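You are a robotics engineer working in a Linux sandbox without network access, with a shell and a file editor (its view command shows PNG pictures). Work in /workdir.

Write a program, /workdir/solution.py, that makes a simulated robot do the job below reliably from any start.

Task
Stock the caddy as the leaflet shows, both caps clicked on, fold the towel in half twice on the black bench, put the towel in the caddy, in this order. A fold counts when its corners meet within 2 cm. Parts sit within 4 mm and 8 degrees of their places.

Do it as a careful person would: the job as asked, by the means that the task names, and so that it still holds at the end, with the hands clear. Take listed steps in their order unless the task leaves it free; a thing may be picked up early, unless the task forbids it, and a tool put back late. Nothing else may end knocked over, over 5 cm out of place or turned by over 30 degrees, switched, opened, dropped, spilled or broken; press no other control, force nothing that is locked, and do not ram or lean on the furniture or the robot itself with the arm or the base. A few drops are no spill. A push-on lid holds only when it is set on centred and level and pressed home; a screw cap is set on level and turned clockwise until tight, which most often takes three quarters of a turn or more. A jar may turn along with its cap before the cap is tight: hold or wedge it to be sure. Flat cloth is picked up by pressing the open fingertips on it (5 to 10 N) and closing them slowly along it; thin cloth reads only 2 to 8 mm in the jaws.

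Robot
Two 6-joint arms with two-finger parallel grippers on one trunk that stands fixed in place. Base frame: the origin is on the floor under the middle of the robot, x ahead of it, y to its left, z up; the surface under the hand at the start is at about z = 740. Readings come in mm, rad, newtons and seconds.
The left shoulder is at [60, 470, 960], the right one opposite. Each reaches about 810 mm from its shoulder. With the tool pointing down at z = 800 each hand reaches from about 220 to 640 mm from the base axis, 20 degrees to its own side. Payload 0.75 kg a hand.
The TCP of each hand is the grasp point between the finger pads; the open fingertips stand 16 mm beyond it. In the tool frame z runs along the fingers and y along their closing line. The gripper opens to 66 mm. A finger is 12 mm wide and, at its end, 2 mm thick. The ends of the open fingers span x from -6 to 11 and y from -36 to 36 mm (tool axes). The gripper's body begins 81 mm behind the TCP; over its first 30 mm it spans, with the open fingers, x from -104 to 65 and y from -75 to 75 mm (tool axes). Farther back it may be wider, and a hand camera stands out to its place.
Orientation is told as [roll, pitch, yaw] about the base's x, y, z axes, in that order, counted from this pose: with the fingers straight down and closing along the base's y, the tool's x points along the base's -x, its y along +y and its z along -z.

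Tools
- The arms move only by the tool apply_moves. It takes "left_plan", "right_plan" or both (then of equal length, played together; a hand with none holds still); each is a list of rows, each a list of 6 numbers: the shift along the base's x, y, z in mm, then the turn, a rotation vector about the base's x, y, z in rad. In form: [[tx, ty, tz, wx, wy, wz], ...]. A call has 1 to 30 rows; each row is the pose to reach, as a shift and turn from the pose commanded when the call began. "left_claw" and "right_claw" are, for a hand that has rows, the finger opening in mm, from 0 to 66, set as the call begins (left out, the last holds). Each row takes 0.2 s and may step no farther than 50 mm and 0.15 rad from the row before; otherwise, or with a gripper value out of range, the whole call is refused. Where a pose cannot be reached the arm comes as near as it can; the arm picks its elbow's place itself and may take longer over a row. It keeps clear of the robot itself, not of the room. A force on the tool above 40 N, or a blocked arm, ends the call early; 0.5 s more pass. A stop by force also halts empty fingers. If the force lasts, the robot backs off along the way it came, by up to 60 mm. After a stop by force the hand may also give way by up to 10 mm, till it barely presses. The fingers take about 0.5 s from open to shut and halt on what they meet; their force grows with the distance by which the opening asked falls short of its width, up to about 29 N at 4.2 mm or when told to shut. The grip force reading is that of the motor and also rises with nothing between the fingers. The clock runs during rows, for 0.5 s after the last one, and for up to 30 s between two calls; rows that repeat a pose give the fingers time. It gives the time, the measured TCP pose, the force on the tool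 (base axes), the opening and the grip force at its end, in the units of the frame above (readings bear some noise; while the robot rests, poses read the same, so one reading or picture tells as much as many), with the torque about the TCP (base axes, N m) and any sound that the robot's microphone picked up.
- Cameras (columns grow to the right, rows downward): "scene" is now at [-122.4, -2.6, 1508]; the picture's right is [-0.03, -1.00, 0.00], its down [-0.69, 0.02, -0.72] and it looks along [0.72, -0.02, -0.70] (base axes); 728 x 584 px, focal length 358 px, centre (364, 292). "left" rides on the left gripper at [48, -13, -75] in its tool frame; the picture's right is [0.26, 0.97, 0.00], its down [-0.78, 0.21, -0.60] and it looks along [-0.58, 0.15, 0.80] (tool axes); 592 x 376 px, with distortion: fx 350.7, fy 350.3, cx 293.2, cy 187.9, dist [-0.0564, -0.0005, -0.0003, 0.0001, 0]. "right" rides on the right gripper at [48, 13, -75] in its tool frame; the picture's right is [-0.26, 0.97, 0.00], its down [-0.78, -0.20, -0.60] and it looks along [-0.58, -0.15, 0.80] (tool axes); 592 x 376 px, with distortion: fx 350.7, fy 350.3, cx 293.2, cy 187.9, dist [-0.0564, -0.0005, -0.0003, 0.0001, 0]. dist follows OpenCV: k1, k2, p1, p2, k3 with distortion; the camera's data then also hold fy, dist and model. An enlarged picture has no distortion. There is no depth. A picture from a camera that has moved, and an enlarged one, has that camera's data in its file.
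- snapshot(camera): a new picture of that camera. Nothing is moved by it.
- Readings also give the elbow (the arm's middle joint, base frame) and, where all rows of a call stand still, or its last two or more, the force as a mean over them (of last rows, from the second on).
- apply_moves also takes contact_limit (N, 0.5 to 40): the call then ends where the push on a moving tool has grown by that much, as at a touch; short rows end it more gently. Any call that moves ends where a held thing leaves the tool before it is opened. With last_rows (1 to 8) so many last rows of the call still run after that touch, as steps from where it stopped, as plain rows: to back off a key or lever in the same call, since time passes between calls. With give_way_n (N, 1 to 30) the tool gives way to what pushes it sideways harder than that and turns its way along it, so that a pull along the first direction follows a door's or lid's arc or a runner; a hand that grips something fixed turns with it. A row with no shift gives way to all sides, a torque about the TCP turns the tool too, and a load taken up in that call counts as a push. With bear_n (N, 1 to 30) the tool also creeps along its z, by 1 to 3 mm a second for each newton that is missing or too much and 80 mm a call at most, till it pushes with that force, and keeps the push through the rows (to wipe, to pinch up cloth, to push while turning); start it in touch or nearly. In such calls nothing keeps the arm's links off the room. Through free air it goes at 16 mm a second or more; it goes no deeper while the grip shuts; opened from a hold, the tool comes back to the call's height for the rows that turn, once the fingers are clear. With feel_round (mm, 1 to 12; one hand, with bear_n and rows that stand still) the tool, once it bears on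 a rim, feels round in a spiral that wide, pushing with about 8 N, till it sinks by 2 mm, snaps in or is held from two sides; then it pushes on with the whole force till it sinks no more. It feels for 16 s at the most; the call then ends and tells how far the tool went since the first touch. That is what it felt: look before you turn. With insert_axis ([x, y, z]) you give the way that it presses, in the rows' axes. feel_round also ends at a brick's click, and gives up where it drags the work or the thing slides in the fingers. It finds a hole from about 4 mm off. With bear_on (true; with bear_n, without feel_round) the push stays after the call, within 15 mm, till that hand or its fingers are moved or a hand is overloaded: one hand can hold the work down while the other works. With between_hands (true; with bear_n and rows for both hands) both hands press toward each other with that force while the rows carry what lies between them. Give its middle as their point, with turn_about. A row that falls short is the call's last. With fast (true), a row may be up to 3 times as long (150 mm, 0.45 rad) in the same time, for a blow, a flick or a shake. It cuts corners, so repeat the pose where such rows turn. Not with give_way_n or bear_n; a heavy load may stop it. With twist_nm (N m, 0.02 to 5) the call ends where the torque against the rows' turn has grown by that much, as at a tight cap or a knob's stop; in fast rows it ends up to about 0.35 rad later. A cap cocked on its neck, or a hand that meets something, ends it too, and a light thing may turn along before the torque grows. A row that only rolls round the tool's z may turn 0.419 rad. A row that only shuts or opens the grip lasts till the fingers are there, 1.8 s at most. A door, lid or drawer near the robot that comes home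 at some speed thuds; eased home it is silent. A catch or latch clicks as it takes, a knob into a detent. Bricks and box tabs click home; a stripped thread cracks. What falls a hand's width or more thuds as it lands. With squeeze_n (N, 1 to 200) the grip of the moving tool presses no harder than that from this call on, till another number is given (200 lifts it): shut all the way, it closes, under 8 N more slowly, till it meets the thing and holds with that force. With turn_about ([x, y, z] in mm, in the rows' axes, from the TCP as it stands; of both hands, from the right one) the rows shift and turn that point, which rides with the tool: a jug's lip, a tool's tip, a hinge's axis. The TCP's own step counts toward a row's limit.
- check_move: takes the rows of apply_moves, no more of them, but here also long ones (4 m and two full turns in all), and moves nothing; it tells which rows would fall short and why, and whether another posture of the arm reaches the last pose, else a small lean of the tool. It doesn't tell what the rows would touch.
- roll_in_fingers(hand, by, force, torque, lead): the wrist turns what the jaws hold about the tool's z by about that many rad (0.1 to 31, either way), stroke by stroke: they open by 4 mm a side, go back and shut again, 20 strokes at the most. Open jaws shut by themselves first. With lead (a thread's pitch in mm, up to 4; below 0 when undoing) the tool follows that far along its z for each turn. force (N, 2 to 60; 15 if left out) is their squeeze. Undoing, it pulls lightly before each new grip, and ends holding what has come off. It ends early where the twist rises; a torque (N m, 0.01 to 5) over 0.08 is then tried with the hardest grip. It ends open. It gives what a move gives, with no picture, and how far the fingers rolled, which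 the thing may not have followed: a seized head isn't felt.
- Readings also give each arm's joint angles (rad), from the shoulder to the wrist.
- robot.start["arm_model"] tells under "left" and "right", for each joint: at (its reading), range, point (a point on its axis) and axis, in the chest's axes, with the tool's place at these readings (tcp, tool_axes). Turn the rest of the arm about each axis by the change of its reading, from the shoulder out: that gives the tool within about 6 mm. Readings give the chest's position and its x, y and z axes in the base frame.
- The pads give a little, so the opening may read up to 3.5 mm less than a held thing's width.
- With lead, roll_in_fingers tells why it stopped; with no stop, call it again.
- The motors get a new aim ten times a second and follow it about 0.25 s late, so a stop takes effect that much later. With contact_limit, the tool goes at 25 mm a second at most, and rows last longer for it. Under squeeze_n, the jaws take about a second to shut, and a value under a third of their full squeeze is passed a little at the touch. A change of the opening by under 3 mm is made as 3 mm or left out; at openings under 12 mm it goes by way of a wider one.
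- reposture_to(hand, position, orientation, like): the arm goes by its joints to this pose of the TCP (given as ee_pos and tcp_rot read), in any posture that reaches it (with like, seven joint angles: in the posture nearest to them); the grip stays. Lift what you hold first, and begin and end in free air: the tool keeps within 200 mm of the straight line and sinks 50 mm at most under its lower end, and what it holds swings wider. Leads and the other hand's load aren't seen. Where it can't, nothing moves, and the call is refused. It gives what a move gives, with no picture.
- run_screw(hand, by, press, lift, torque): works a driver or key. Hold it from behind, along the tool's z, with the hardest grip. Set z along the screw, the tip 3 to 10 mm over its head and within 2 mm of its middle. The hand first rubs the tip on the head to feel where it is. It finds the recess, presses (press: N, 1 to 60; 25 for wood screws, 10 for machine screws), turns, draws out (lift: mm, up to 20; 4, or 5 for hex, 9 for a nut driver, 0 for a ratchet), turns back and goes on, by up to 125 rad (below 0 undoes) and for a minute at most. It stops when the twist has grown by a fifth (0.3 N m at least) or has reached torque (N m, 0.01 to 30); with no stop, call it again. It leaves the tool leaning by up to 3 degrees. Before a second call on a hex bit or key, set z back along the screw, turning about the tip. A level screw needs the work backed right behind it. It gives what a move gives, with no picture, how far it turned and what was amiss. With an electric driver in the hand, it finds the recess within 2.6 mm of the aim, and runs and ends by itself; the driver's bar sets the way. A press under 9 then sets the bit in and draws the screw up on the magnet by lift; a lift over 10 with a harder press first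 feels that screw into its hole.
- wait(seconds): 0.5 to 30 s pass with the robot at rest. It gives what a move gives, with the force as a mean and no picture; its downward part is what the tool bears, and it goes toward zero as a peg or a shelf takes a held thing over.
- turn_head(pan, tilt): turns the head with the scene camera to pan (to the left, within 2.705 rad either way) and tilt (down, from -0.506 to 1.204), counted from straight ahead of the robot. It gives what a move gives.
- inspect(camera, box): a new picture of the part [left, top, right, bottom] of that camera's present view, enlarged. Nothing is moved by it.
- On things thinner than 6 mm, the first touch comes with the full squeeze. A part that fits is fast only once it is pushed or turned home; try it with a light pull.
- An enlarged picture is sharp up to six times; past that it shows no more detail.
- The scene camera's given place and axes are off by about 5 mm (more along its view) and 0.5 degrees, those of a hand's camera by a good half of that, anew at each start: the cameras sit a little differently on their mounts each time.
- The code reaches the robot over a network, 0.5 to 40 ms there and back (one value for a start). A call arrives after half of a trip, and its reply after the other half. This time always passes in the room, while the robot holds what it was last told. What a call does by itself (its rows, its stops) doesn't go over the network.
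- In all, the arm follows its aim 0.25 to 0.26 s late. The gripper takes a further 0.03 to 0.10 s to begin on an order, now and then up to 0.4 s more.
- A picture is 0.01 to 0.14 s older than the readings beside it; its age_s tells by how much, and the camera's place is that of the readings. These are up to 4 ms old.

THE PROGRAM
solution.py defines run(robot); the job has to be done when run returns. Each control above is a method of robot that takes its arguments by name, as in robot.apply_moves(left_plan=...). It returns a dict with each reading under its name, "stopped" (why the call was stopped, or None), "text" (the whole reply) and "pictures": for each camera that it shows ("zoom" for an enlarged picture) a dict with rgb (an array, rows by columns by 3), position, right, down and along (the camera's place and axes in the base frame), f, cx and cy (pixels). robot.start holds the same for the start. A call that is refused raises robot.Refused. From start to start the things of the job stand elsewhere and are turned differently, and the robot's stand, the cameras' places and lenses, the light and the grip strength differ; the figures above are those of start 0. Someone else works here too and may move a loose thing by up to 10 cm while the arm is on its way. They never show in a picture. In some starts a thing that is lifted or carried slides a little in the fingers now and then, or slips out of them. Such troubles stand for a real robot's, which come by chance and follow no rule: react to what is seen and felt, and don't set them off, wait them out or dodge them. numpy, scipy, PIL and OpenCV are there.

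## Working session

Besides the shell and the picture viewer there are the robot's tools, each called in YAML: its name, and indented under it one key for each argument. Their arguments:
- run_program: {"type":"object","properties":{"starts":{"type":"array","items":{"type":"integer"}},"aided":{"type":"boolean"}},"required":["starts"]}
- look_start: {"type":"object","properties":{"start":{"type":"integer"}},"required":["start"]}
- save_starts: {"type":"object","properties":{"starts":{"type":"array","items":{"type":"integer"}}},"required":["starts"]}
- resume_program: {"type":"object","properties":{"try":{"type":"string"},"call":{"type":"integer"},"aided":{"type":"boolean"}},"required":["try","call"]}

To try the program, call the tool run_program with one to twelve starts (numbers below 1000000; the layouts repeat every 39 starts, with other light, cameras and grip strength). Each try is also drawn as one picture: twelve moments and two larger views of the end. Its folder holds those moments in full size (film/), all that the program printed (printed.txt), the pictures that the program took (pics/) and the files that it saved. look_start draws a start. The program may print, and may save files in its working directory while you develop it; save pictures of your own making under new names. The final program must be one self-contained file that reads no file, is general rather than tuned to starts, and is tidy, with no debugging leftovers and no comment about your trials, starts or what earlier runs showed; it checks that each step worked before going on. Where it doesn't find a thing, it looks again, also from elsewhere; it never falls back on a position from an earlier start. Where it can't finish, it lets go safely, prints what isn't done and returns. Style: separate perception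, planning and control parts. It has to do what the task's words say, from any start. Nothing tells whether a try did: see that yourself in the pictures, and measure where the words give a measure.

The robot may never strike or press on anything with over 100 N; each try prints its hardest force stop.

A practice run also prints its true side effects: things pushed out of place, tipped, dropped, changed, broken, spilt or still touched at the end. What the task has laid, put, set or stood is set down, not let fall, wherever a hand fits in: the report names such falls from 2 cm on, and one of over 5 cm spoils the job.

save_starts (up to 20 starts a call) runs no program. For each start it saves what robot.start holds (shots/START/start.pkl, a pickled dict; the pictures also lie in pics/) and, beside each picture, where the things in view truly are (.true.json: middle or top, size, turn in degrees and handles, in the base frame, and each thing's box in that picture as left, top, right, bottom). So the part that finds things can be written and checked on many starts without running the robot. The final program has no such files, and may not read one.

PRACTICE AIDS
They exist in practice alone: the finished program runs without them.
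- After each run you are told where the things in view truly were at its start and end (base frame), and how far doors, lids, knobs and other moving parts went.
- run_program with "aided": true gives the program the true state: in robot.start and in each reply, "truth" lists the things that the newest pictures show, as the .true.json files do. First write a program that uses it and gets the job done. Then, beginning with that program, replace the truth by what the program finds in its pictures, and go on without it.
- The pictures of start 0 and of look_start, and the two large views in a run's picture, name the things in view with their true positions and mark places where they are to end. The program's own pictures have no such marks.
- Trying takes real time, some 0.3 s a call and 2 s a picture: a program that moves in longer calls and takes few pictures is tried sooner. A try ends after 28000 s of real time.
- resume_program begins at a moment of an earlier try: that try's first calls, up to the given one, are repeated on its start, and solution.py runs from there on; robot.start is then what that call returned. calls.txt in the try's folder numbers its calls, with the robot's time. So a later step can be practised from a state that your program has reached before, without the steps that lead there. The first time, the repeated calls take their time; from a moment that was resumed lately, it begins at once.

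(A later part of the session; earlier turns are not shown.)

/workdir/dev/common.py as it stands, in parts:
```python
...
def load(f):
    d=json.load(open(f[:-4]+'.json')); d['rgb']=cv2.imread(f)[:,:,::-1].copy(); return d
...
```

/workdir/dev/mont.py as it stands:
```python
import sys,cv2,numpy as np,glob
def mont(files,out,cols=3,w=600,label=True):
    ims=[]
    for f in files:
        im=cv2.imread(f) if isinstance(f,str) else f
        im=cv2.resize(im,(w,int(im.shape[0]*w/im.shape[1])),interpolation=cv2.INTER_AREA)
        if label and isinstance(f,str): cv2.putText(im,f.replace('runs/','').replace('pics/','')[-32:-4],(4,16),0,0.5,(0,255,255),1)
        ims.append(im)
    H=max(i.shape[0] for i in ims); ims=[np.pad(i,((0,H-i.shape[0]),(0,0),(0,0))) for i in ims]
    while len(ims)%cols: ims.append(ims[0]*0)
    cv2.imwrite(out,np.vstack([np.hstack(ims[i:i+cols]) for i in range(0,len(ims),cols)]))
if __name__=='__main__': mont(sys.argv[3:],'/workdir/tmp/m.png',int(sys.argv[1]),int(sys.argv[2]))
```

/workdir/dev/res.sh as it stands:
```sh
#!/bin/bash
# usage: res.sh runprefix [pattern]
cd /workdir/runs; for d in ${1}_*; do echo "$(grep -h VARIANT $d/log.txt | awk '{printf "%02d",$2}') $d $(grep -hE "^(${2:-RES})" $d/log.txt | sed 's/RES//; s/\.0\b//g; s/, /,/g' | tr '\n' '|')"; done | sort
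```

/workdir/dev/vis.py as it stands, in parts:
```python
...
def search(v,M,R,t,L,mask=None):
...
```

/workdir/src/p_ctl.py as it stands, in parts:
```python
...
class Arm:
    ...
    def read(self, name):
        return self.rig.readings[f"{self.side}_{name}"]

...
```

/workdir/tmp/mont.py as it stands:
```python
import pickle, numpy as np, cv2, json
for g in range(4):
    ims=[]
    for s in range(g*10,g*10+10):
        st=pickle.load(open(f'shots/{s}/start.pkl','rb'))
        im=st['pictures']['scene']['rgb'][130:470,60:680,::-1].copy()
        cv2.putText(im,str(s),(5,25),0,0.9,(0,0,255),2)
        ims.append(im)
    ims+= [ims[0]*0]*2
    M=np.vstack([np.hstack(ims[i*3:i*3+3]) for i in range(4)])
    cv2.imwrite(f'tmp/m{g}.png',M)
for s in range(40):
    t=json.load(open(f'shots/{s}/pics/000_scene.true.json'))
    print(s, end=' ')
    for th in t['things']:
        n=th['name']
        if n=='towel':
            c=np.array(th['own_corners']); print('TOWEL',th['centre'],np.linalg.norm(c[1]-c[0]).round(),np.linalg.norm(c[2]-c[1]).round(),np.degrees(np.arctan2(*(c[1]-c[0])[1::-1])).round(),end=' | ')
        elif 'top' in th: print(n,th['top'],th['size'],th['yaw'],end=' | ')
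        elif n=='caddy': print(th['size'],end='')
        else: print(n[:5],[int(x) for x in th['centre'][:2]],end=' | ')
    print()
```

run_program:
  starts: [3,5,7,8,10,13,17,18,32,2,29,35]
  aided: true

```text
start 3: the program ran to its end; ended at 338 s after 331 calls; force stops 0; side effects: none; picture: runs/030_start3/film.png
truly, at the start (base frame, mm): round brush middle [304.0, 242.0, 768.0], turned -52.0 degrees; red tape roll middle [310.0, 378.0, 749.0], turned -46.0 degrees; blue tape roll middle [644.0, 268.0, 749.0], turned -20.0 degrees; waste bag roll middle [240.0, 462.0, 770.0], turned 151.0 degrees; peg cap middle [223.0, 308.0, 748.0], turned -29.0 degrees; peg cap middle [552.0, 327.0, 748.0], turned 95.0 degrees; towel middle [369.0, -27.0, 743.0], its own corners [[236.0, 195.0, 743.0], [201.0, -206.0, 743.0], [496.0, -241.0, 743.0], [531.0, 159.0, 743.0]], 100% lying open; black bench top [514.0, -30.0, 740.0], turned 0.0 degrees; caddy top [360.0, -375.0, 744.0], turned -90.0 degrees; caddy middle [398.0, -375.0, 790.0], turned -90.0 degrees
truly, at the end (base frame, mm): round brush middle [522.0, -303.0, 780.0], turned -114.0 degrees; red tape roll middle [524.0, -379.0, 779.0], turned -141.0 degrees; blue tape roll middle [524.0, -378.0, 798.0], turned -119.0 degrees; waste bag roll middle [523.0, -449.0, 800.0], turned 29.0 degrees; peg cap middle [523.0, -379.0, 818.0], turned -140.0 degrees; peg cap middle [524.0, -449.0, 840.0], turned -9.0 degrees; towel middle [376.0, -32.0, 744.0], its own corners [[231.0, 156.0, 743.0], [204.0, -192.0, 743.0], [496.0, -242.0, 743.0], [528.0, 159.0, 743.0]], 95% lying open; black bench top [514.0, -30.0, 740.0], turned 0.0 degrees; caddy top [361.0, -376.0, 744.0], turned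 -90.0 degrees; caddy middle [399.0, -375.0, 790.0], turned -90.0 degrees; leaflet middle [740.0, -407.0, 873.0], turned -91.0 degrees

start 5: the program ran to its end; ended at 190 s after 159 calls; force stops 0; side effects: none; picture: runs/030_start5/film.png
truly, at the start (base frame, mm): round brush middle [433.0, 255.0, 768.0], turned -144.0 degrees; red tape roll middle [422.0, 408.0, 749.0], turned 166.0 degrees; blue tape roll middle [577.0, 226.0, 749.0], turned 89.0 degrees; waste bag roll middle [779.0, 289.0, 770.0], turned 166.0 degrees; peg cap middle [588.0, 330.0, 748.0], turned 70.0 degrees; peg cap middle [361.0, 313.0, 748.0], turned -148.0 degrees; towel middle [470.0, 30.0, 743.0], its own corners [[318.0, 240.0, 743.0], [318.0, -162.0, 743.0], [614.0, -172.0, 743.0], [608.0, 226.0, 762.0]], 100% lying open; black bench top [614.0, -30.0, 740.0], turned 0.0 degrees; caddy top [460.0, -375.0, 744.0], turned -90.0 degrees
truly, at the end (base frame, mm): round brush middle [620.0, -304.0, 780.0], turned 152.0 degrees; red tape roll middle [623.0, -379.0, 779.0], turned 75.0 degrees; blue tape roll middle [582.0, 195.0, 749.0], turned 64.0 degrees; waste bag roll middle [779.0, 289.0, 770.0], turned 166.0 degrees; peg cap middle [588.0, 330.0, 748.0], turned 70.0 degrees; peg cap middle [361.0, 313.0, 748.0], turned -148.0 degrees; towel middle [469.0, 30.0, 744.0], its own corners [[318.0, 240.0, 743.0], [318.0, -162.0, 743.0], [614.0, -172.0, 743.0], [593.0, 221.0, 763.0]], 100% lying open; black bench top [614.0, -30.0, 740.0], turned 0.0 degrees; caddy top [460.0, -375.0, 744.0], turned -90.0 degrees; caddy middle [498.0, -375.0, 790.0], turned -90.0 degrees

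start 7: the program ran to its end; ended at 366 s after 364 calls; force stops 0; side effects: none; picture: runs/030_start7/film.png
truly, at the start (base frame, mm): round brush middle [363.0, 401.0, 768.0], turned -148.0 degrees; red tape roll middle [701.0, 186.0, 749.0], turned 34.0 degrees; blue tape roll middle [361.0, 303.0, 749.0], turned 78.0 degrees; waste bag roll middle [656.0, 446.0, 770.0], turned 50.0 degrees; peg cap middle [533.0, 293.0, 748.0], turned 75.0 degrees; peg cap middle [378.0, 218.0, 748.0], turned 76.0 degrees; towel middle [523.0, -32.0, 743.0], its own corners [[384.0, 186.0, 743.0], [360.0, -216.0, 743.0], [656.0, -243.0, 743.0], [679.0, 158.0, 743.0]], 100% lying open; black bench top [614.0, -30.0, 740.0], turned 0.0 degrees; caddy top [460.0, -375.0, 744.0], turned -90.0 degrees; caddy middle [498.0, -375.0, 790.0], turned -90.0 degrees
truly, at the end (base frame, mm): round brush middle [622.0, -303.0, 780.0], turned 141.0 degrees; red tape roll middle [623.0, -378.0, 779.0], turned -57.0 degrees; blue tape roll middle [623.0, -379.0, 798.0], turned 11.0 degrees; waste bag roll middle [623.0, -449.0, 800.0], turned -46.0 degrees; peg cap middle [622.0, -379.0, 818.0], turned 0.0 degrees; peg cap middle [623.0, -449.0, 840.0], turned 12.0 degrees; towel middle [523.0, -32.0, 743.0], its own corners [[384.0, 186.0, 743.0], [360.0, -215.0, 743.0], [656.0, -243.0, 743.0], [679.0, 158.0, 743.0]], 100% lying open; black bench top [614.0, -30.0, 740.0], turned 0.0 degrees; caddy top [460.0, -375.0, 744.0], turned -90.0 degrees; caddy middle [498.0, -375.0, 790.0], turned -90.0 degrees

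start 8: the program ran to its end; ended at 327 s after 322 calls; force stops 0; side effects: none; picture: runs/030_start8/film.png
truly, at the start (base frame, mm): round brush middle [308.0, 346.0, 768.0], turned -83.0 degrees; red tape roll middle [541.0, 210.0, 749.0], turned 29.0 degrees; blue tape roll middle [349.0, 269.0, 749.0], turned -37.0 degrees; waste bag roll middle [520.0, 353.0, 770.0], turned 93.0 degrees; peg cap middle [341.0, 163.0, 748.0], turned -89.0 degrees; peg cap middle [448.0, 408.0, 748.0], turned 105.0 degrees; towel middle [477.0, -72.0, 743.0], its own corners [[352.0, 148.0, 758.0], [305.0, -247.0, 743.0], [599.0, -289.0, 743.0], [642.0, 110.0, 743.0]], 100% lying open; black bench top [564.0, -80.0, 740.0], turned 0.0 degrees; caddy top [410.0, -425.0, 744.0], turned -90.0 degrees
truly, at the end (base frame, mm): round brush middle [571.0, -353.0, 780.0], turned -150.0 degrees; red tape roll middle [573.0, -429.0, 779.0], turned -46.0 degrees; blue tape roll middle [573.0, -428.0, 798.0], turned -100.0 degrees; waste bag roll middle [573.0, -499.0, 800.0], turned -2.0 degrees; peg cap middle [573.0, -499.0, 840.0], turned -152.0 degrees; peg cap middle [573.0, -429.0, 818.0], turned 2.0 degrees; towel middle [370.0, 1.0, 742.0], its own corners [[265.0, 226.0, 743.0], [216.0, -165.0, 707.0], [490.0, -201.0, 743.0], [549.0, 158.0, 743.0]], 95% lying open; black bench top [564.0, -80.0, 740.0], turned 0.0 degrees; caddy top [411.0, -425.0, 744.0], turned -90.0 degrees; caddy middle [448.0, -425.0, 790.0], turned -90.0 degrees

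start 10: the program ran to its end; ended at 371 s after 365 calls; force stops 0; side effects: none; picture: runs/030_start10/film.png
truly, at the start (base frame, mm): round brush middle [334.0, 305.0, 768.0], turned 169.0 degrees; red tape roll middle [563.0, 255.0, 749.0], turned -150.0 degrees; blue tape roll middle [454.0, 272.0, 749.0], turned -118.0 degrees; waste bag roll middle [415.0, 454.0, 770.0], turned 69.0 degrees; peg cap middle [431.0, 372.0, 748.0], turned -127.0 degrees; peg cap middle [471.0, 193.0, 748.0], turned -86.0 degrees; towel middle [421.0, -90.0, 743.0], its own corners [[274.0, 122.0, 743.0], [265.0, -280.0, 743.0], [562.0, -296.0, 743.0], [570.0, 106.0, 743.0]], 100% lying open; black bench top [564.0, -80.0, 740.0], turned 0.0 degrees; caddy top [410.0, -425.0, 744.0], turned -90.0 degrees; caddy middle [448.0, -425.0, 790.0], turned -90.0 degrees; leaflet middle [761.0, -337.0, 873.0], turned -93.0 degrees
truly, at the end (base frame, mm): round brush middle [570.0, -352.0, 780.0], turned 92.0 degrees; red tape roll middle [573.0, -429.0, 779.0], turned 117.0 degrees; blue tape roll middle [573.0, -430.0, 798.0], turned 155.0 degrees; waste bag roll middle [572.0, -498.0, 800.0], turned -53.0 degrees; peg cap middle [572.0, -429.0, 818.0], turned 126.0 degrees; peg cap middle [572.0, -499.0, 840.0], turned -175.0 degrees; towel middle [421.0, -90.0, 743.0], its own corners [[273.0, 122.0, 743.0], [265.0, -280.0, 743.0], [562.0, -296.0, 743.0], [570.0, 106.0, 743.0]], 100% lying open; black bench top [564.0, -80.0, 740.0], turned 0.0 degrees; caddy top [410.0, -425.0, 744.0], turned -90.0 degrees; caddy middle [448.0, -425.0, 790.0], turned -90.0 degrees

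start 13: the program ran to its end; ended at 367 s after 370 calls; force stops 0; side effects: none; picture: runs/030_start13/film.png
truly, at the start (base frame, mm): round brush middle [354.0, 318.0, 768.0], turned 38.0 degrees; red tape roll middle [528.0, 365.0, 749.0], turned 97.0 degrees; blue tape roll middle [441.0, 251.0, 749.0], turned -114.0 degrees; waste bag roll middle [555.0, 252.0, 770.0], turned -148.0 degrees; peg cap middle [453.0, 355.0, 748.0], turned -151.0 degrees; peg cap middle [334.0, 238.0, 748.0], turned -132.0 degrees; towel middle [512.0, -27.0, 743.0], its own corners [[377.0, 194.0, 743.0], [345.0, -207.0, 743.0], [641.0, -240.0, 743.0], [672.0, 160.0, 743.0]], 100% lying open; black bench top [614.0, -30.0, 740.0], turned 0.0 degrees; caddy top [460.0, -375.0, 744.0], turned -90.0 degrees; caddy middle [498.0, -375.0, 790.0], turned -90.0 degrees
truly, at the end (base frame, mm): round brush middle [620.0, -304.0, 780.0], turned -25.0 degrees; red tape roll middle [623.0, -379.0, 779.0], turned 14.0 degrees; blue tape roll middle [623.0, -379.0, 798.0], turned -179.0 degrees; waste bag roll middle [623.0, -450.0, 800.0], turned 133.0 degrees; peg cap middle [622.0, -449.0, 840.0], turned 122.0 degrees; peg cap middle [622.0, -379.0, 818.0], turned 172.0 degrees; towel middle [521.0, -39.0, 745.0], its own corners [[369.0, 118.0, 743.0], [349.0, -197.0, 743.0], [642.0, -241.0, 743.0], [663.0, 160.0, 743.0]], 90% lying open; black bench top [614.0, -30.0, 740.0], turned 0.0 degrees; caddy top [460.0, -375.0, 744.0], turned -90.0 degrees; caddy middle [498.0, -375.0, 790.0], turned -90.0 degrees

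start 17: the program ran to its end; ended at 352 s after 333 calls; force stops 0; side effects: none; picture: runs/030_start17/film.png
truly, at the start (base frame, mm): round brush middle [530.0, 409.0, 768.0], turned 131.0 degrees; red tape roll middle [734.0, 240.0, 749.0], turned 179.0 degrees; blue tape roll middle [470.0, 252.0, 749.0], turned -136.0 degrees; waste bag roll middle [643.0, 308.0, 770.0], turned -72.0 degrees; peg cap middle [344.0, 235.0, 748.0], turned 56.0 degrees; peg cap middle [554.0, 213.0, 748.0], turned -97.0 degrees; towel middle [498.0, -37.0, 743.0], its own corners [[348.0, 174.0, 743.0], [345.0, -229.0, 743.0], [642.0, -241.0, 743.0], [645.0, 161.0, 743.0]], 100% lying open; black bench top [614.0, -30.0, 740.0], turned 0.0 degrees; caddy top [460.0, -375.0, 744.0], turned -90.0 degrees; caddy middle [498.0, -375.0, 790.0], turned -90.0 degrees
truly, at the end (base frame, mm): round brush middle [618.0, -304.0, 780.0], turned 53.0 degrees; red tape roll middle [621.0, -379.0, 779.0], turned 96.0 degrees; blue tape roll middle [620.0, -379.0, 798.0], turned 158.0 degrees; waste bag roll middle [619.0, -449.0, 800.0], turned -149.0 degrees; peg cap middle [619.0, -450.0, 840.0], turned -6.0 degrees; peg cap middle [620.0, -380.0, 818.0], turned -164.0 degrees; towel middle [505.0, -45.0, 744.0], its own corners [[347.0, 109.0, 743.0], [345.0, -224.0, 743.0], [642.0, -241.0, 743.0], [638.0, 161.0, 743.0]], 94% lying open; black bench top [614.0, -30.0, 740.0], turned 0.0 degrees; caddy top [458.0, -375.0, 744.0], turned -90.0 degrees; caddy middle [495.0, -375.0, 790.0], turned -90.0 degrees

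start 18: the program ran to its end; ended at 388 s after 374 calls; force stops 0; side effects: none; picture: runs/030_start18/film.png
truly, at the start (base frame, mm): round brush middle [349.0, 470.0, 768.0], turned -139.0 degrees; red tape roll middle [593.0, 269.0, 749.0], turned 174.0 degrees; blue tape roll middle [245.0, 227.0, 749.0], turned 11.0 degrees; waste bag roll middle [318.0, 216.0, 770.0], turned 42.0 degrees; peg cap middle [566.0, 190.0, 748.0], turned -123.0 degrees; peg cap middle [321.0, 313.0, 748.0], turned -5.0 degrees; towel middle [389.0, -21.0, 743.0], its own corners [[237.0, 188.0, 743.0], [238.0, -215.0, 743.0], [535.0, -224.0, 743.0], [534.0, 179.0, 743.0]], 100% lying open; black bench top [514.0, -30.0, 740.0], turned 0.0 degrees; caddy top [360.0, -375.0, 744.0], turned -90.0 degrees; caddy middle [398.0, -375.0, 790.0], turned -90.0 degrees; leaflet middle [721.0, -337.0, 873.0], turned -91.0 degrees
truly, at the end (base frame, mm): round brush middle [521.0, -302.0, 780.0], turned 116.0 degrees; red tape roll middle [524.0, -380.0, 779.0], turned 100.0 degrees; blue tape roll middle [524.0, -380.0, 798.0], turned -53.0 degrees; waste bag roll middle [523.0, -450.0, 800.0], turned -28.0 degrees; peg cap middle [523.0, -379.0, 818.0], turned 156.0 degrees; peg cap middle [523.0, -449.0, 840.0], turned -89.0 degrees; towel middle [394.0, -25.0, 743.0], its own corners [[235.0, 154.0, 743.0], [238.0, -211.0, 743.0], [535.0, -224.0, 743.0], [531.0, 178.0, 743.0]], 98% lying open; black bench top [514.0, -30.0, 740.0], turned 0.0 degrees; caddy top [361.0, -376.0, 744.0], turned -90.0 degrees; caddy middle [399.0, -376.0, 790.0], turned -90.0 degrees; leaflet middle [721.0, -337.0, 873.0], turned -91.0 degrees

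start 32: the program ran to its end; ended at 436 s after 412 calls; force stops 0; side effects: none; picture: runs/030_start32/film.png
truly, at the start (base frame, mm): round brush middle [355.0, 300.0, 768.0], turned -177.0 degrees; red tape roll middle [240.0, 232.0, 749.0], turned 104.0 degrees; blue tape roll middle [441.0, 380.0, 749.0], turned 118.0 degrees; waste bag roll middle [404.0, 223.0, 770.0], turned 135.0 degrees; peg cap middle [359.0, 405.0, 748.0], turned -56.0 degrees; peg cap middle [583.0, 207.0, 748.0], turned -145.0 degrees; towel middle [393.0, -95.0, 743.0], its own corners [[240.0, 113.0, 743.0], [242.0, -289.0, 743.0], [539.0, -297.0, 743.0], [537.0, 105.0, 743.0]], 100% lying open; black bench top [514.0, -80.0, 740.0], turned 0.0 degrees; caddy top [360.0, -425.0, 744.0], turned -90.0 degrees; caddy middle [398.0, -425.0, 790.0], turned -90.0 degrees
truly, at the end (base frame, mm): round brush middle [520.0, -353.0, 780.0], turned 99.0 degrees; red tape roll middle [523.0, -429.0, 779.0], turned 7.0 degrees; blue tape roll middle [523.0, -429.0, 798.0], turned 8.0 degrees; waste bag roll middle [523.0, -499.0, 800.0], turned 38.0 degrees; peg cap middle [522.0, -499.0, 840.0], turned -179.0 degrees; peg cap middle [522.0, -429.0, 818.0], turned 125.0 degrees; towel middle [393.0, -95.0, 743.0], its own corners [[240.0, 113.0, 743.0], [242.0, -289.0, 743.0], [539.0, -297.0, 743.0], [537.0, 105.0, 743.0]], 100% lying open; black bench top [514.0, -80.0, 740.0], turned 0.0 degrees; caddy top [360.0, -425.0, 744.0], turned -90.0 degrees; caddy middle [397.0, -425.0, 790.0], turned -90.0 degrees

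start 2: the program ran to its end; ended at 345 s after 333 calls; force stops 0; side effects: none; picture: runs/030_start2/film.png
truly, at the start (base frame, mm): round brush middle [382.0, 295.0, 768.0], turned -23.0 degrees; red tape roll middle [591.0, 273.0, 749.0], turned -155.0 degrees; blue tape roll middle [672.0, 181.0, 749.0], turned -140.0 degrees; waste bag roll middle [428.0, 358.0, 770.0], turned 84.0 degrees; peg cap middle [426.0, 180.0, 748.0], turned -177.0 degrees; peg cap middle [278.0, 208.0, 748.0], turned 72.0 degrees; towel middle [439.0, -71.0, 743.0], its own corners [[287.0, 138.0, 743.0], [288.0, -265.0, 743.0], [585.0, -274.0, 743.0], [584.0, 129.0, 743.0]], 100% lying open; black bench top [564.0, -80.0, 740.0], turned 0.0 degrees; caddy top [410.0, -425.0, 744.0], turned -90.0 degrees; caddy middle [448.0, -425.0, 790.0], turned -90.0 degrees
truly, at the end (base frame, mm): round brush middle [571.0, -353.0, 780.0], turned -102.0 degrees; red tape roll middle [574.0, -429.0, 779.0], turned 111.0 degrees; blue tape roll middle [573.0, -428.0, 798.0], turned 123.0 degrees; waste bag roll middle [573.0, -499.0, 800.0], turned -31.0 degrees; peg cap middle [573.0, -429.0, 818.0], turned 102.0 degrees; peg cap middle [573.0, -499.0, 840.0], turned -3.0 degrees; towel middle [436.0, -68.0, 743.0], its own corners [[283.0, 141.0, 743.0], [287.0, -262.0, 743.0], [582.0, -270.0, 743.0], [580.0, 128.0, 743.0]], 100% lying open; black bench top [564.0, -80.0, 740.0], turned 0.0 degrees; caddy top [411.0, -426.0, 744.0], turned -90.0 degrees; caddy middle [448.0, -425.0, 790.0], turned -90.0 degrees

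start 29: the program ran to its end; ended at 368 s after 355 calls; force stops 0; side effects: none; picture: runs/030_start29/film.png
truly, at the start (base frame, mm): round brush middle [705.0, 365.0, 768.0], turned -7.0 degrees; red tape roll middle [392.0, 317.0, 749.0], turned -15.0 degrees; blue tape roll middle [491.0, 342.0, 749.0], turned 130.0 degrees; waste bag roll middle [706.0, 205.0, 770.0], turned 45.0 degrees; peg cap middle [445.0, 459.0, 748.0], turned -48.0 degrees; peg cap middle [409.0, 246.0, 748.0], turned 16.0 degrees; towel middle [528.0, -31.0, 743.0], its own corners [[379.0, 180.0, 743.0], [374.0, -222.0, 743.0], [670.0, -236.0, 743.0], [676.0, 166.0, 743.0]], 100% lying open; black bench top [664.0, -30.0, 740.0], turned 0.0 degrees; caddy top [510.0, -375.0, 744.0], turned -90.0 degrees
truly, at the end (base frame, mm): round brush middle [676.0, -305.0, 780.0], turned -85.0 degrees; red tape roll middle [676.0, -380.0, 779.0], turned -88.0 degrees; blue tape roll middle [675.0, -380.0, 798.0], turned 50.0 degrees; waste bag roll middle [676.0, -450.0, 800.0], turned -28.0 degrees; peg cap middle [677.0, -450.0, 840.0], turned -147.0 degrees; peg cap middle [676.0, -380.0, 818.0], turned -51.0 degrees; towel middle [529.0, -32.0, 743.0], its own corners [[378.0, 176.0, 743.0], [374.0, -221.0, 743.0], [670.0, -236.0, 743.0], [675.0, 166.0, 743.0]], 100% lying open; black bench top [664.0, -30.0, 740.0], turned 0.0 degrees; caddy top [514.0, -380.0, 744.0], turned -89.0 degrees; caddy middle [551.0, -379.0, 790.0], turned -89.0 degrees

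start 35: the program ran to its end; ended at 374 s after 352 calls; force stops 0; side effects: none; picture: runs/030_start35/film.png
truly, at the start (base frame, mm): round brush middle [440.0, 243.0, 768.0], turned 170.0 degrees; red tape roll middle [451.0, 503.0, 749.0], turned -115.0 degrees; blue tape roll middle [672.0, 306.0, 749.0], turned 110.0 degrees; waste bag roll middle [494.0, 333.0, 770.0], turned 121.0 degrees; peg cap middle [352.0, 290.0, 748.0], turned 1.0 degrees; peg cap middle [697.0, 161.0, 748.0], turned -103.0 degrees; towel middle [529.0, 14.0, 743.0], its own corners [[370.0, 218.0, 743.0], [383.0, -184.0, 743.0], [680.0, -184.0, 743.0], [667.0, 218.0, 743.0]], 100% lying open; black bench top [614.0, -30.0, 740.0], turned 0.0 degrees; caddy top [460.0, -375.0, 744.0], turned -90.0 degrees; caddy middle [498.0, -375.0, 790.0], turned -90.0 degrees
truly, at the end (base frame, mm): round brush middle [620.0, -303.0, 780.0], turned 117.0 degrees; red tape roll middle [622.0, -379.0, 779.0], turned 151.0 degrees; blue tape roll middle [621.0, -379.0, 798.0], turned 33.0 degrees; waste bag roll middle [622.0, -449.0, 800.0], turned 44.0 degrees; peg cap middle [623.0, -449.0, 840.0], turned -61.0 degrees; peg cap middle [697.0, 161.0, 748.0], turned -103.0 degrees; towel middle [528.0, 14.0, 743.0], its own corners [[370.0, 218.0, 743.0], [383.0, -184.0, 743.0], [680.0, -184.0, 743.0], [667.0, 218.0, 743.0]], 100% lying open; black bench top [614.0, -30.0, 740.0], turned 0.0 degrees; caddy top [460.0, -375.0, 744.0], turned -90.0 degrees; caddy middle [498.0, -375.0, 790.0], turned -90.0 degrees
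```

```bash
cd /workdir; dev/res.sh 030 'RES (FAIL|done|ERR)' | cut -c1-700
```

```text
 030_start10  done 6 370.8 409.4 312.2|
 030_start13  done 6 366.6 401.4 306.2|
 030_start17  done 6 351.5 398.8 305|
 030_start18  FAIL 82 red a move was cut short (stopped in row 8 (left hand): the held thing lef| done 6 387.9 405.5 313|
 030_start2  done 6 343.9 414.6 312.3|
 030_start29  done 6 367.3 409.9 315.2|
 030_start3  done 6 336.9 401 299.2|
 030_start32  FAIL 116 red a move was cut short (stopped in row 7 (right hand): the held thing le| FAIL 364 cap the cap does not go on| done 6 435.1 408 310|
 030_start35  FAIL 292 cap the cap moved away from the fingers| FAIL 306 cap the cap moved away from the fingers| FAIL 316 cap the cap is not where it was| FAIL 327 cap the cap is not where it was| FAIL 338 cap the cap is not where it was| FAIL 348 cap the cap is not where it was| done 5 373.4 414.9 313.8|
 030_start5  FAIL 140 blu the fingers did not close on the blue tape| FAIL 144 blu the blue tape is not to be seen| FAIL 147 blu the blue tape is not to be seen| FAIL 150 blu the blue tape is not to be seen| FAIL 153 blu the blue tape is not to be seen| FAIL 156 blu the blue tape is not to be seen| done 2 185.8 400.3 311.4|
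 030_start7  FAIL 308 cap the cap is not where it was| done 6 365 404.3 303.7|
 030_start8  done 6 325.8 395.6 306|
```

```bash
cd /workdir
cat > dev/tw.py <<'E'
import sys,glob,json,numpy as np
for run in sys.argv[1:]:
    last=None; out=[]
    for f in sorted(glob.glob(run+'/p/*.json')):
        T=[t for t in json.load(open(f))['truth'] or [] if t['name']=='towel']
        if not T: continue
        C=np.array(T[0]['own_corners']); n=f.split('/')[-1][:-5]
        if last is not None and np.abs(C-last).max()>4: out.append(f"{ln}->{n} {(C-last)[:,:2].astype(int).tolist()}".replace(' ',''))
        last,ln=C,n
    print(run,*out,sep='\n  ')
E
python3 dev/tw.py runs/030_start{3,8,13,17,18,2}
```

```text
runs/030_start3
  251_right->254_right[[-5,-47],[3,15],[0,-1],[-3,0]]
  284_left->288_left[[0,7],[0,0],[0,0],[0,0]]
runs/030_start8
  226_left->229_left[[-1,2],[0,0],[0,0],[0,0]]
  247_right->250_right[[-44,95],[-94,104],[-94,104],[-54,40]]
  284_left->288_left[[-42,-19],[5,-22],[-15,-16],[-39,8]]
runs/030_start13
  344_right->347_right[[-8,-76],[4,10],[1,-1],[-9,0]]
runs/030_start17
  256_right->259_right[[0,-73],[0,6],[0,0],[-7,0]]
  295_left->299_left[[-1,5],[0,0],[0,0],[0,0]]
runs/030_start18
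  357_right->360_right[[-1,-33],[0,3],[0,0],[-2,0]]
runs/030_start2
```

```bash
cd /workdir; show(){ awk -v a=$2 -v b=$3 '/^ # /{n=$2} n>=a&&n<=b' runs/$1/log.txt | cut -c1-200; }; show 030_start13 338 346; echo; show 030_start8 243 249; echo; show 030_start8 278 288; python3 dev/mont.py 3 600 runs/030_start13/p/{344,347}_right.png runs/030_start8/p/{247,250}_right.png $(ls runs/030_start13/p/*zoom.png | tail -2 | head -1) $(ls runs/030_start8/p/*zoom.png | tail -2 | head -1)
```

```text
 # 338 327.2 apply R [429.0, -32.5, 840.4] F [-10.5, -12.6, 0.2] op 53.5 {'right_claw': 53} 
below cap [427.0, -29.2, 748.0] d [-3.09, 1.65, -0.02] q 1.0 1.0 64 tilt 1.3 ERR [-3.02, -3.16, 3.03] 0
 # 340 328.9 apply R [428.1, -28.9, 789.0] F [2.1, 1.8, 3.6] op 53.5  
settled 0 [0.72]
below cap [429.6, -29.9, 747.8] d [2.64, -0.78, -0.19] q 1.0 1.0 64 tilt 1.4 ERR [-0.38, -3.94, 2.85] 0
 # 342 330.1 apply R [430.9, -26.6, 769.5] F [-2.4, -3.0, 2.0] op 53.5  
 # 343 330.8 apply R [429.5, -28.3, 767.3] F [3.5, 5.8, 1.2] op 53.5  
settled 1 [2.09]
sight cap [430.2, -30.4, 747.5] d [0.6, -0.45, -0.31] q 1.0 1.0 64 tilt 1.8 ERR [0.22, -4.39, 2.54] 0
miss [1.77, -0.83, 1.38]
 # 345 332.2 apply R [429.7, -28.9, 765.7] F [8.1, 10.9, 1.9] op 37.0 {'right_claw': 0.0, 'squeeze_n': 200} 
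carry at 50.9
 # 346 335.8 apply R [538.4, -382.6, 807.3] F [-9.3, -0.9, -0.1] op 37.0  
held cap [1.91, 0.64, 19.04] d [0.37, 0.66, 0.93] dax [-1.15, -1.48, 0.07] q 1.0 1.0 45 true [538.0, -381.0, 787.0] 0
track [449.1, -374.9, 740.2] yaw -0.7 tilt 0.5 q 0.86 0.95 371 true [460.0, -376.0, 744.0] -90.0

 # 243 250.4 apply R [391.6, -2.1, 785.3] F [8.6, 11.7, -4.5] op 53.2  
 # 244 251.1 apply R [392.4, -2.1, 790.3] F [3.9, 4.3, -5.0] op 53.2  
settled 2 [0.56]
below cap [391.3, -4.3, 748.9] d [-0.24, -1.66, 0.18] q 1.0 1.0 64 tilt 0.9 ERR [-1.66, 6.68, 3.9] 0
 # 246 252.3 apply R [392.3, -2.0, 770.3] F [-0.3, 0.6, 2.9] op 53.2  
settled 0 [1.02]
sight cap [390.7, -4.7, 748.5] d [-0.6, -0.42, -0.37] q 1.0 1.0 64 tilt 1.2 ERR [-2.25, 6.26, 3.53] 0
miss [-0.6, -1.4, -0.63]
 # 248 253.8 apply R [393.3, -3.6, 768.3] F [1.8, 0.8, 4.6] op 36.7 {'right_claw': 0.0, 'squeeze_n': 200} 
carry at 50.5
 # 249 258.2 apply R [491.7, -498.2, 809.3] F [-7.7, 2.4, 2.1] op 36.7  
held cap [3.4, -0.1, 20.7] d [0.17, -0.08, 1.01] dax [1.0, -0.43, -0.03] q 1.0 1.0 47 true [489.0, -497.0, 786.0] 1
track [407.5, -412.4, 740.1] yaw 0.5 tilt 0.6 q 0.79 0.96 397 true [410.0, -425.0, 744.0] -90.0

 # 278 281.9 apply L [450.6, 404.4, 780.5] F [4.1, -2.0, -3.0] op 52.9  
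settled 1 [2.45]
below cap [448.9, 406.7, 741.2] d [-0.99, 0.98, -0.14] q 1.0 1.0 64 tilt 0.7 ERR [0.87, -1.33, 1.24] 0
 # 280 283.1 apply L [450.5, 405.6, 760.6] F [1.1, -1.1, 2.7] op 52.9  
settled 0 [1.84]
sight cap [448.6, 407.0, 741.4] d [-0.28, 0.28, 0.11] q 1.0 0.99 64 tilt 1.0 ERR [0.59, -1.05, 1.36] 0
miss [0.06, 1.03, 1.76]
 # 282 284.6 apply L [450.1, 405.8, 760.2] F [-1.8, 0.5, 3.6] op 37.0 {'left_claw': 0.0, 'squeeze_n': 200} 
relay [298.5, -3.1, 746.0] lean 0.0
carry at 24.0
 # 283 288.4 apply L [298.0, -5.9, 781.4] F [-4.9, 10.6, 1.4] op 37.0  
held cap [1.95, -0.11, 18.87] d [0.4, -0.1, 0.02] dax [0.88, 0.85, 0.02] q 1.0 1.0 45 true [300.0, 1.0, 759.0] 0
 # 285 289.2 apply L [301.4, -8.5, 781.0] F [1.6, -2.7, 1.9] op 37.0  
 # 286 290.1 apply L [300.9, -2.3, 766.8] F [-0.6, 2.0, 3.5] op 37.0  
drop from [[303.0, 5.0, 744.0], 1]
 # 287 290.8 apply L [300.7, -1.9, 764.3] F [1.3, -3.9, 2.6] op 52.9 {'left_claw': 53.0} 
let go cap [299.3, 0.1, 749.2] d [-0.58, 0.53, 1.27] q 0.98 1.0 64 tilt 1.2 ERR [-3.71, -5.85, 4.23] 0
```

View /workdir/tmp/m.png

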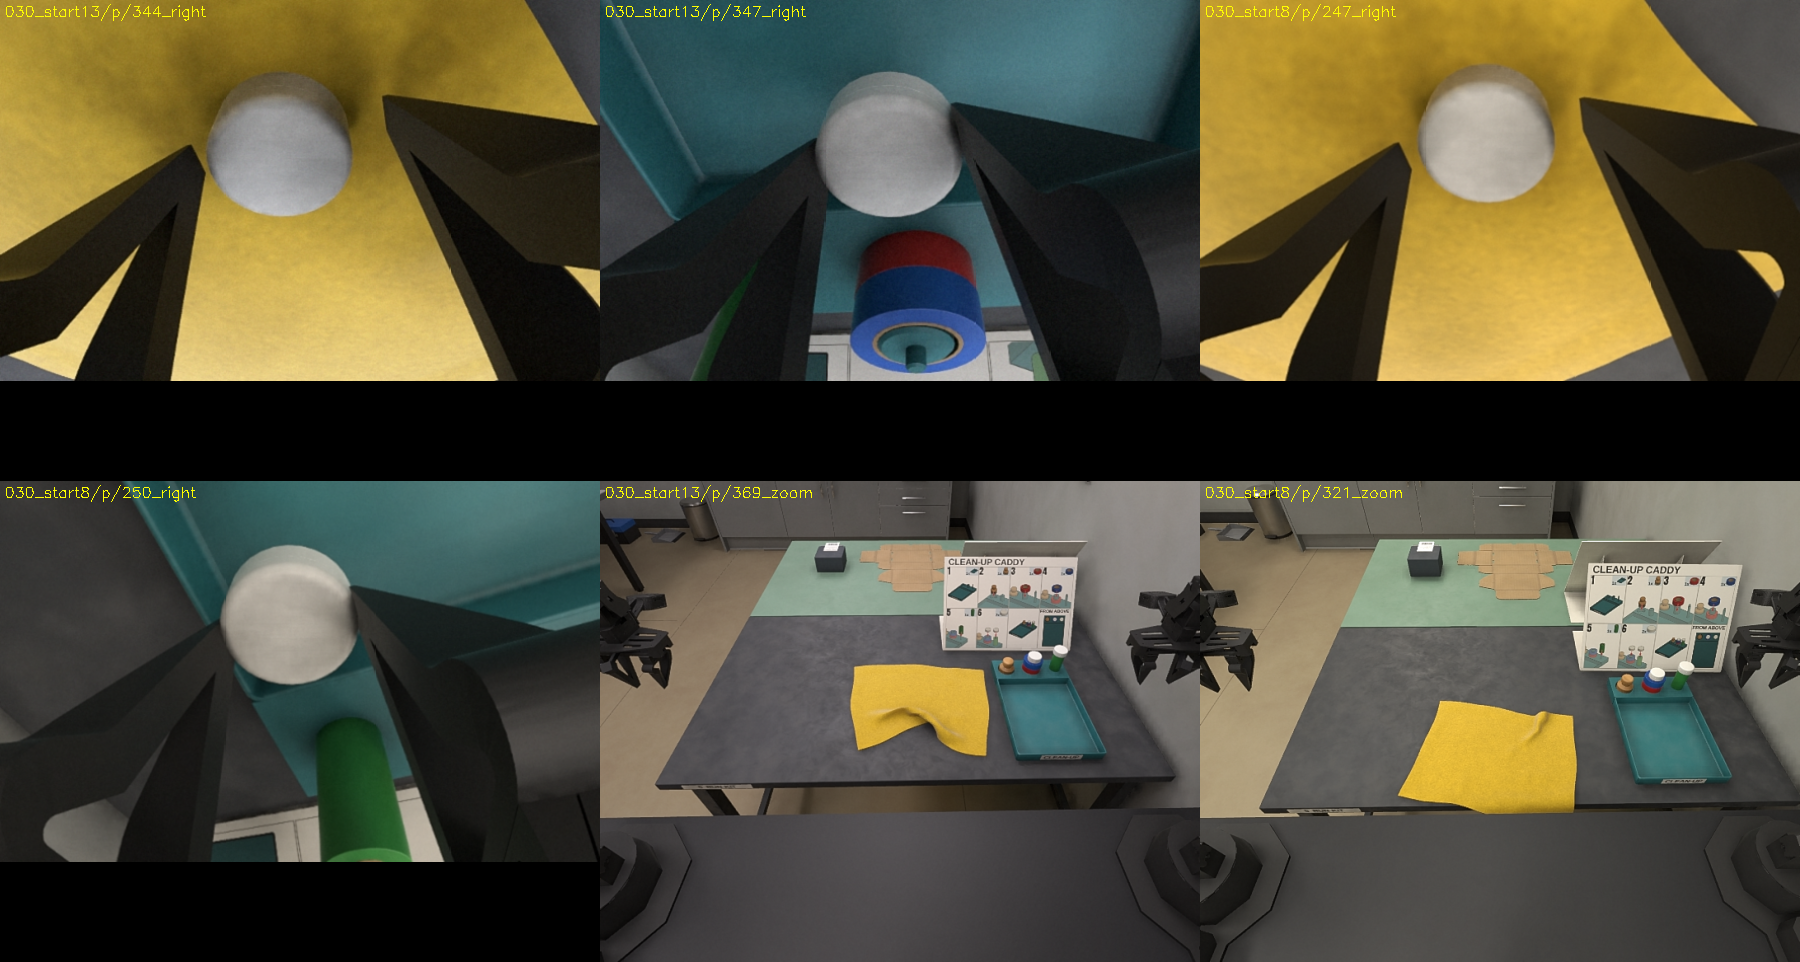

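```bash
cd /workdir; cat > tmp/cg.py <<'E'
import re,glob,json,numpy as np
rows=[]
for run in sorted(glob.glob('runs/030_*')):
    L=open(run+'/log.txt').read().split('\n'); C={}
    for f in sorted(glob.glob(run+'/p/*.json')):
        T=[t for t in json.load(open(f))['truth'] or [] if t['name']=='towel']
        if T: C[int(f.split('/')[-1][:3])]=np.array(T[0]['own_corners'])
    z=None
    for i,l in enumerate(L):
        m=re.match(r' # (\d+) \S+ apply R \[(.*?)\] F \[(.*?)\]',l)
        if not m: continue
        p=eval(m[2])
        if "'right_claw': 0.0, 'squeeze" in l:
            s=[x for x in L[:i] if x.startswith('sight')][-1]; k=s.split()[1]; e=re.search(r'ERR \[(.*?)\]',s)
            n=int(m[1]); a=max(c for c in C if c<n); b=min([c for c in C if c>n] or [a])
            lean=float([x for x in L[:i] if x.startswith('grasp')][-1].split('lean ')[1].split()[0])
            if e: rows.append((k,round(p[2]-16-eval(e[1])[2]-745,1),round(p[2]-z,1),round(z-z0,1),lean,eval(m[3])[2],int(np.abs(C[b]-C[a]).max()),run[9:]))
        z0=z; z=p[2]
for r in sorted(rows):
    if r[0] in('cap','red','blue'): print(*r)
E
python3 tmp/cg.py
```

```text
blue 3.5 -1.2 -20.9 0.0 4.4 0 start18
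blue 4.7 -1.6 -3.3 0.08 3.4 0 start17
blue 5.1 0.5 1.0 0.0 0.6 1 start10
blue 5.5 0.1 0.4 0.0 2.2 0 start3
blue 5.6 -0.4 -2.8 0.0 0.8 0 start2
blue 5.6 0.2 -22.8 0.08 2.5 0 start35
blue 5.7 0.1 0.4 0.0 1.3 0 start32
blue 6.7 0.9 6.1 0.04 1.2 0 start7
blue 8.0 1.3 3.6 0.04 1.2 0 start13
blue 9.1 0.5 -20.0 0.36 1.7 0 start29
blue 9.4 2.6 2.8 0.0 1.1 0 start8
cap 2.2 -1.6 -2.2 0.04 1.9 76 start13
cap 2.3 -1.3 -21.1 0.0 1.8 47 start3
cap 3.2 -1.3 -2.5 0.0 3.1 33 start18
cap 3.7 -0.5 -1.4 0.0 3.4 0 start32
cap 3.8 -2.0 -20.0 0.04 4.6 104 start8
cap 4.0 -1.5 -20.0 0.08 2.6 73 start17
cap 4.0 0.3 0.1 0.0 -0.5 1 start32
cap 4.1 -0.1 -0.1 0.0 1.0 1 start18
cap 4.3 0.0 0.2 0.0 0.3 0 start2
cap 4.3 0.9 -0.2 0.0 1.5 1 start8
cap 4.5 1.0 0.1 0.0 2.0 0 start32
cap 4.7 -0.1 -23.2 0.08 2.1 0 start35
cap 4.8 -0.4 -18.9 0.0 1.7 0 start2
cap 4.8 1.3 2.5 0.0 1.0 1 start3
cap 5.2 -0.4 -3.1 0.04 2.7 0 start7
cap 5.6 -0.1 3.2 0.04 0.1 0 start7
cap 6.2 0.5 3.6 0.04 -0.9 0 start13
cap 7.1 -0.1 -18.9 0.32 2.2 2 start17
cap 7.4 2.8 2.1 0.0 0.2 0 start10
cap 7.6 0.1 -17.7 0.36 3.0 0 start29
cap 7.8 1.4 5.1 0.0 -0.2 0 start10
cap 8.2 -0.3 -18.3 0.36 2.8 4 start29
red 4.3 -0.4 -21.7 0.04 3.0 0 start8
red 4.6 -1.5 -22.1 0.0 6.1 0 start3
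red 5.5 -0.2 -22.5 0.0 2.4 0 start32
red 5.6 0.1 -20.8 0.08 2.6 0 start5
red 5.7 0.4 1.4 0.08 -0.2 0 start17
red 5.8 -0.1 0.1 0.0 2.3 0 start18
red 6.0 0.1 -21.8 0.08 2.1 0 start35
red 6.1 0.4 0.6 0.0 0.1 0 start2
red 6.9 0.3 2.7 0.0 -0.5 0 start7
red 7.6 1.6 1.8 0.0 0.4 1 start32
red 7.7 0.7 1.0 0.04 1.2 0 start13
red 9.7 -0.2 -19.4 0.36 3.3 0 start29
red 10.1 3.3 4.9 0.0 -0.2 0 start10
```

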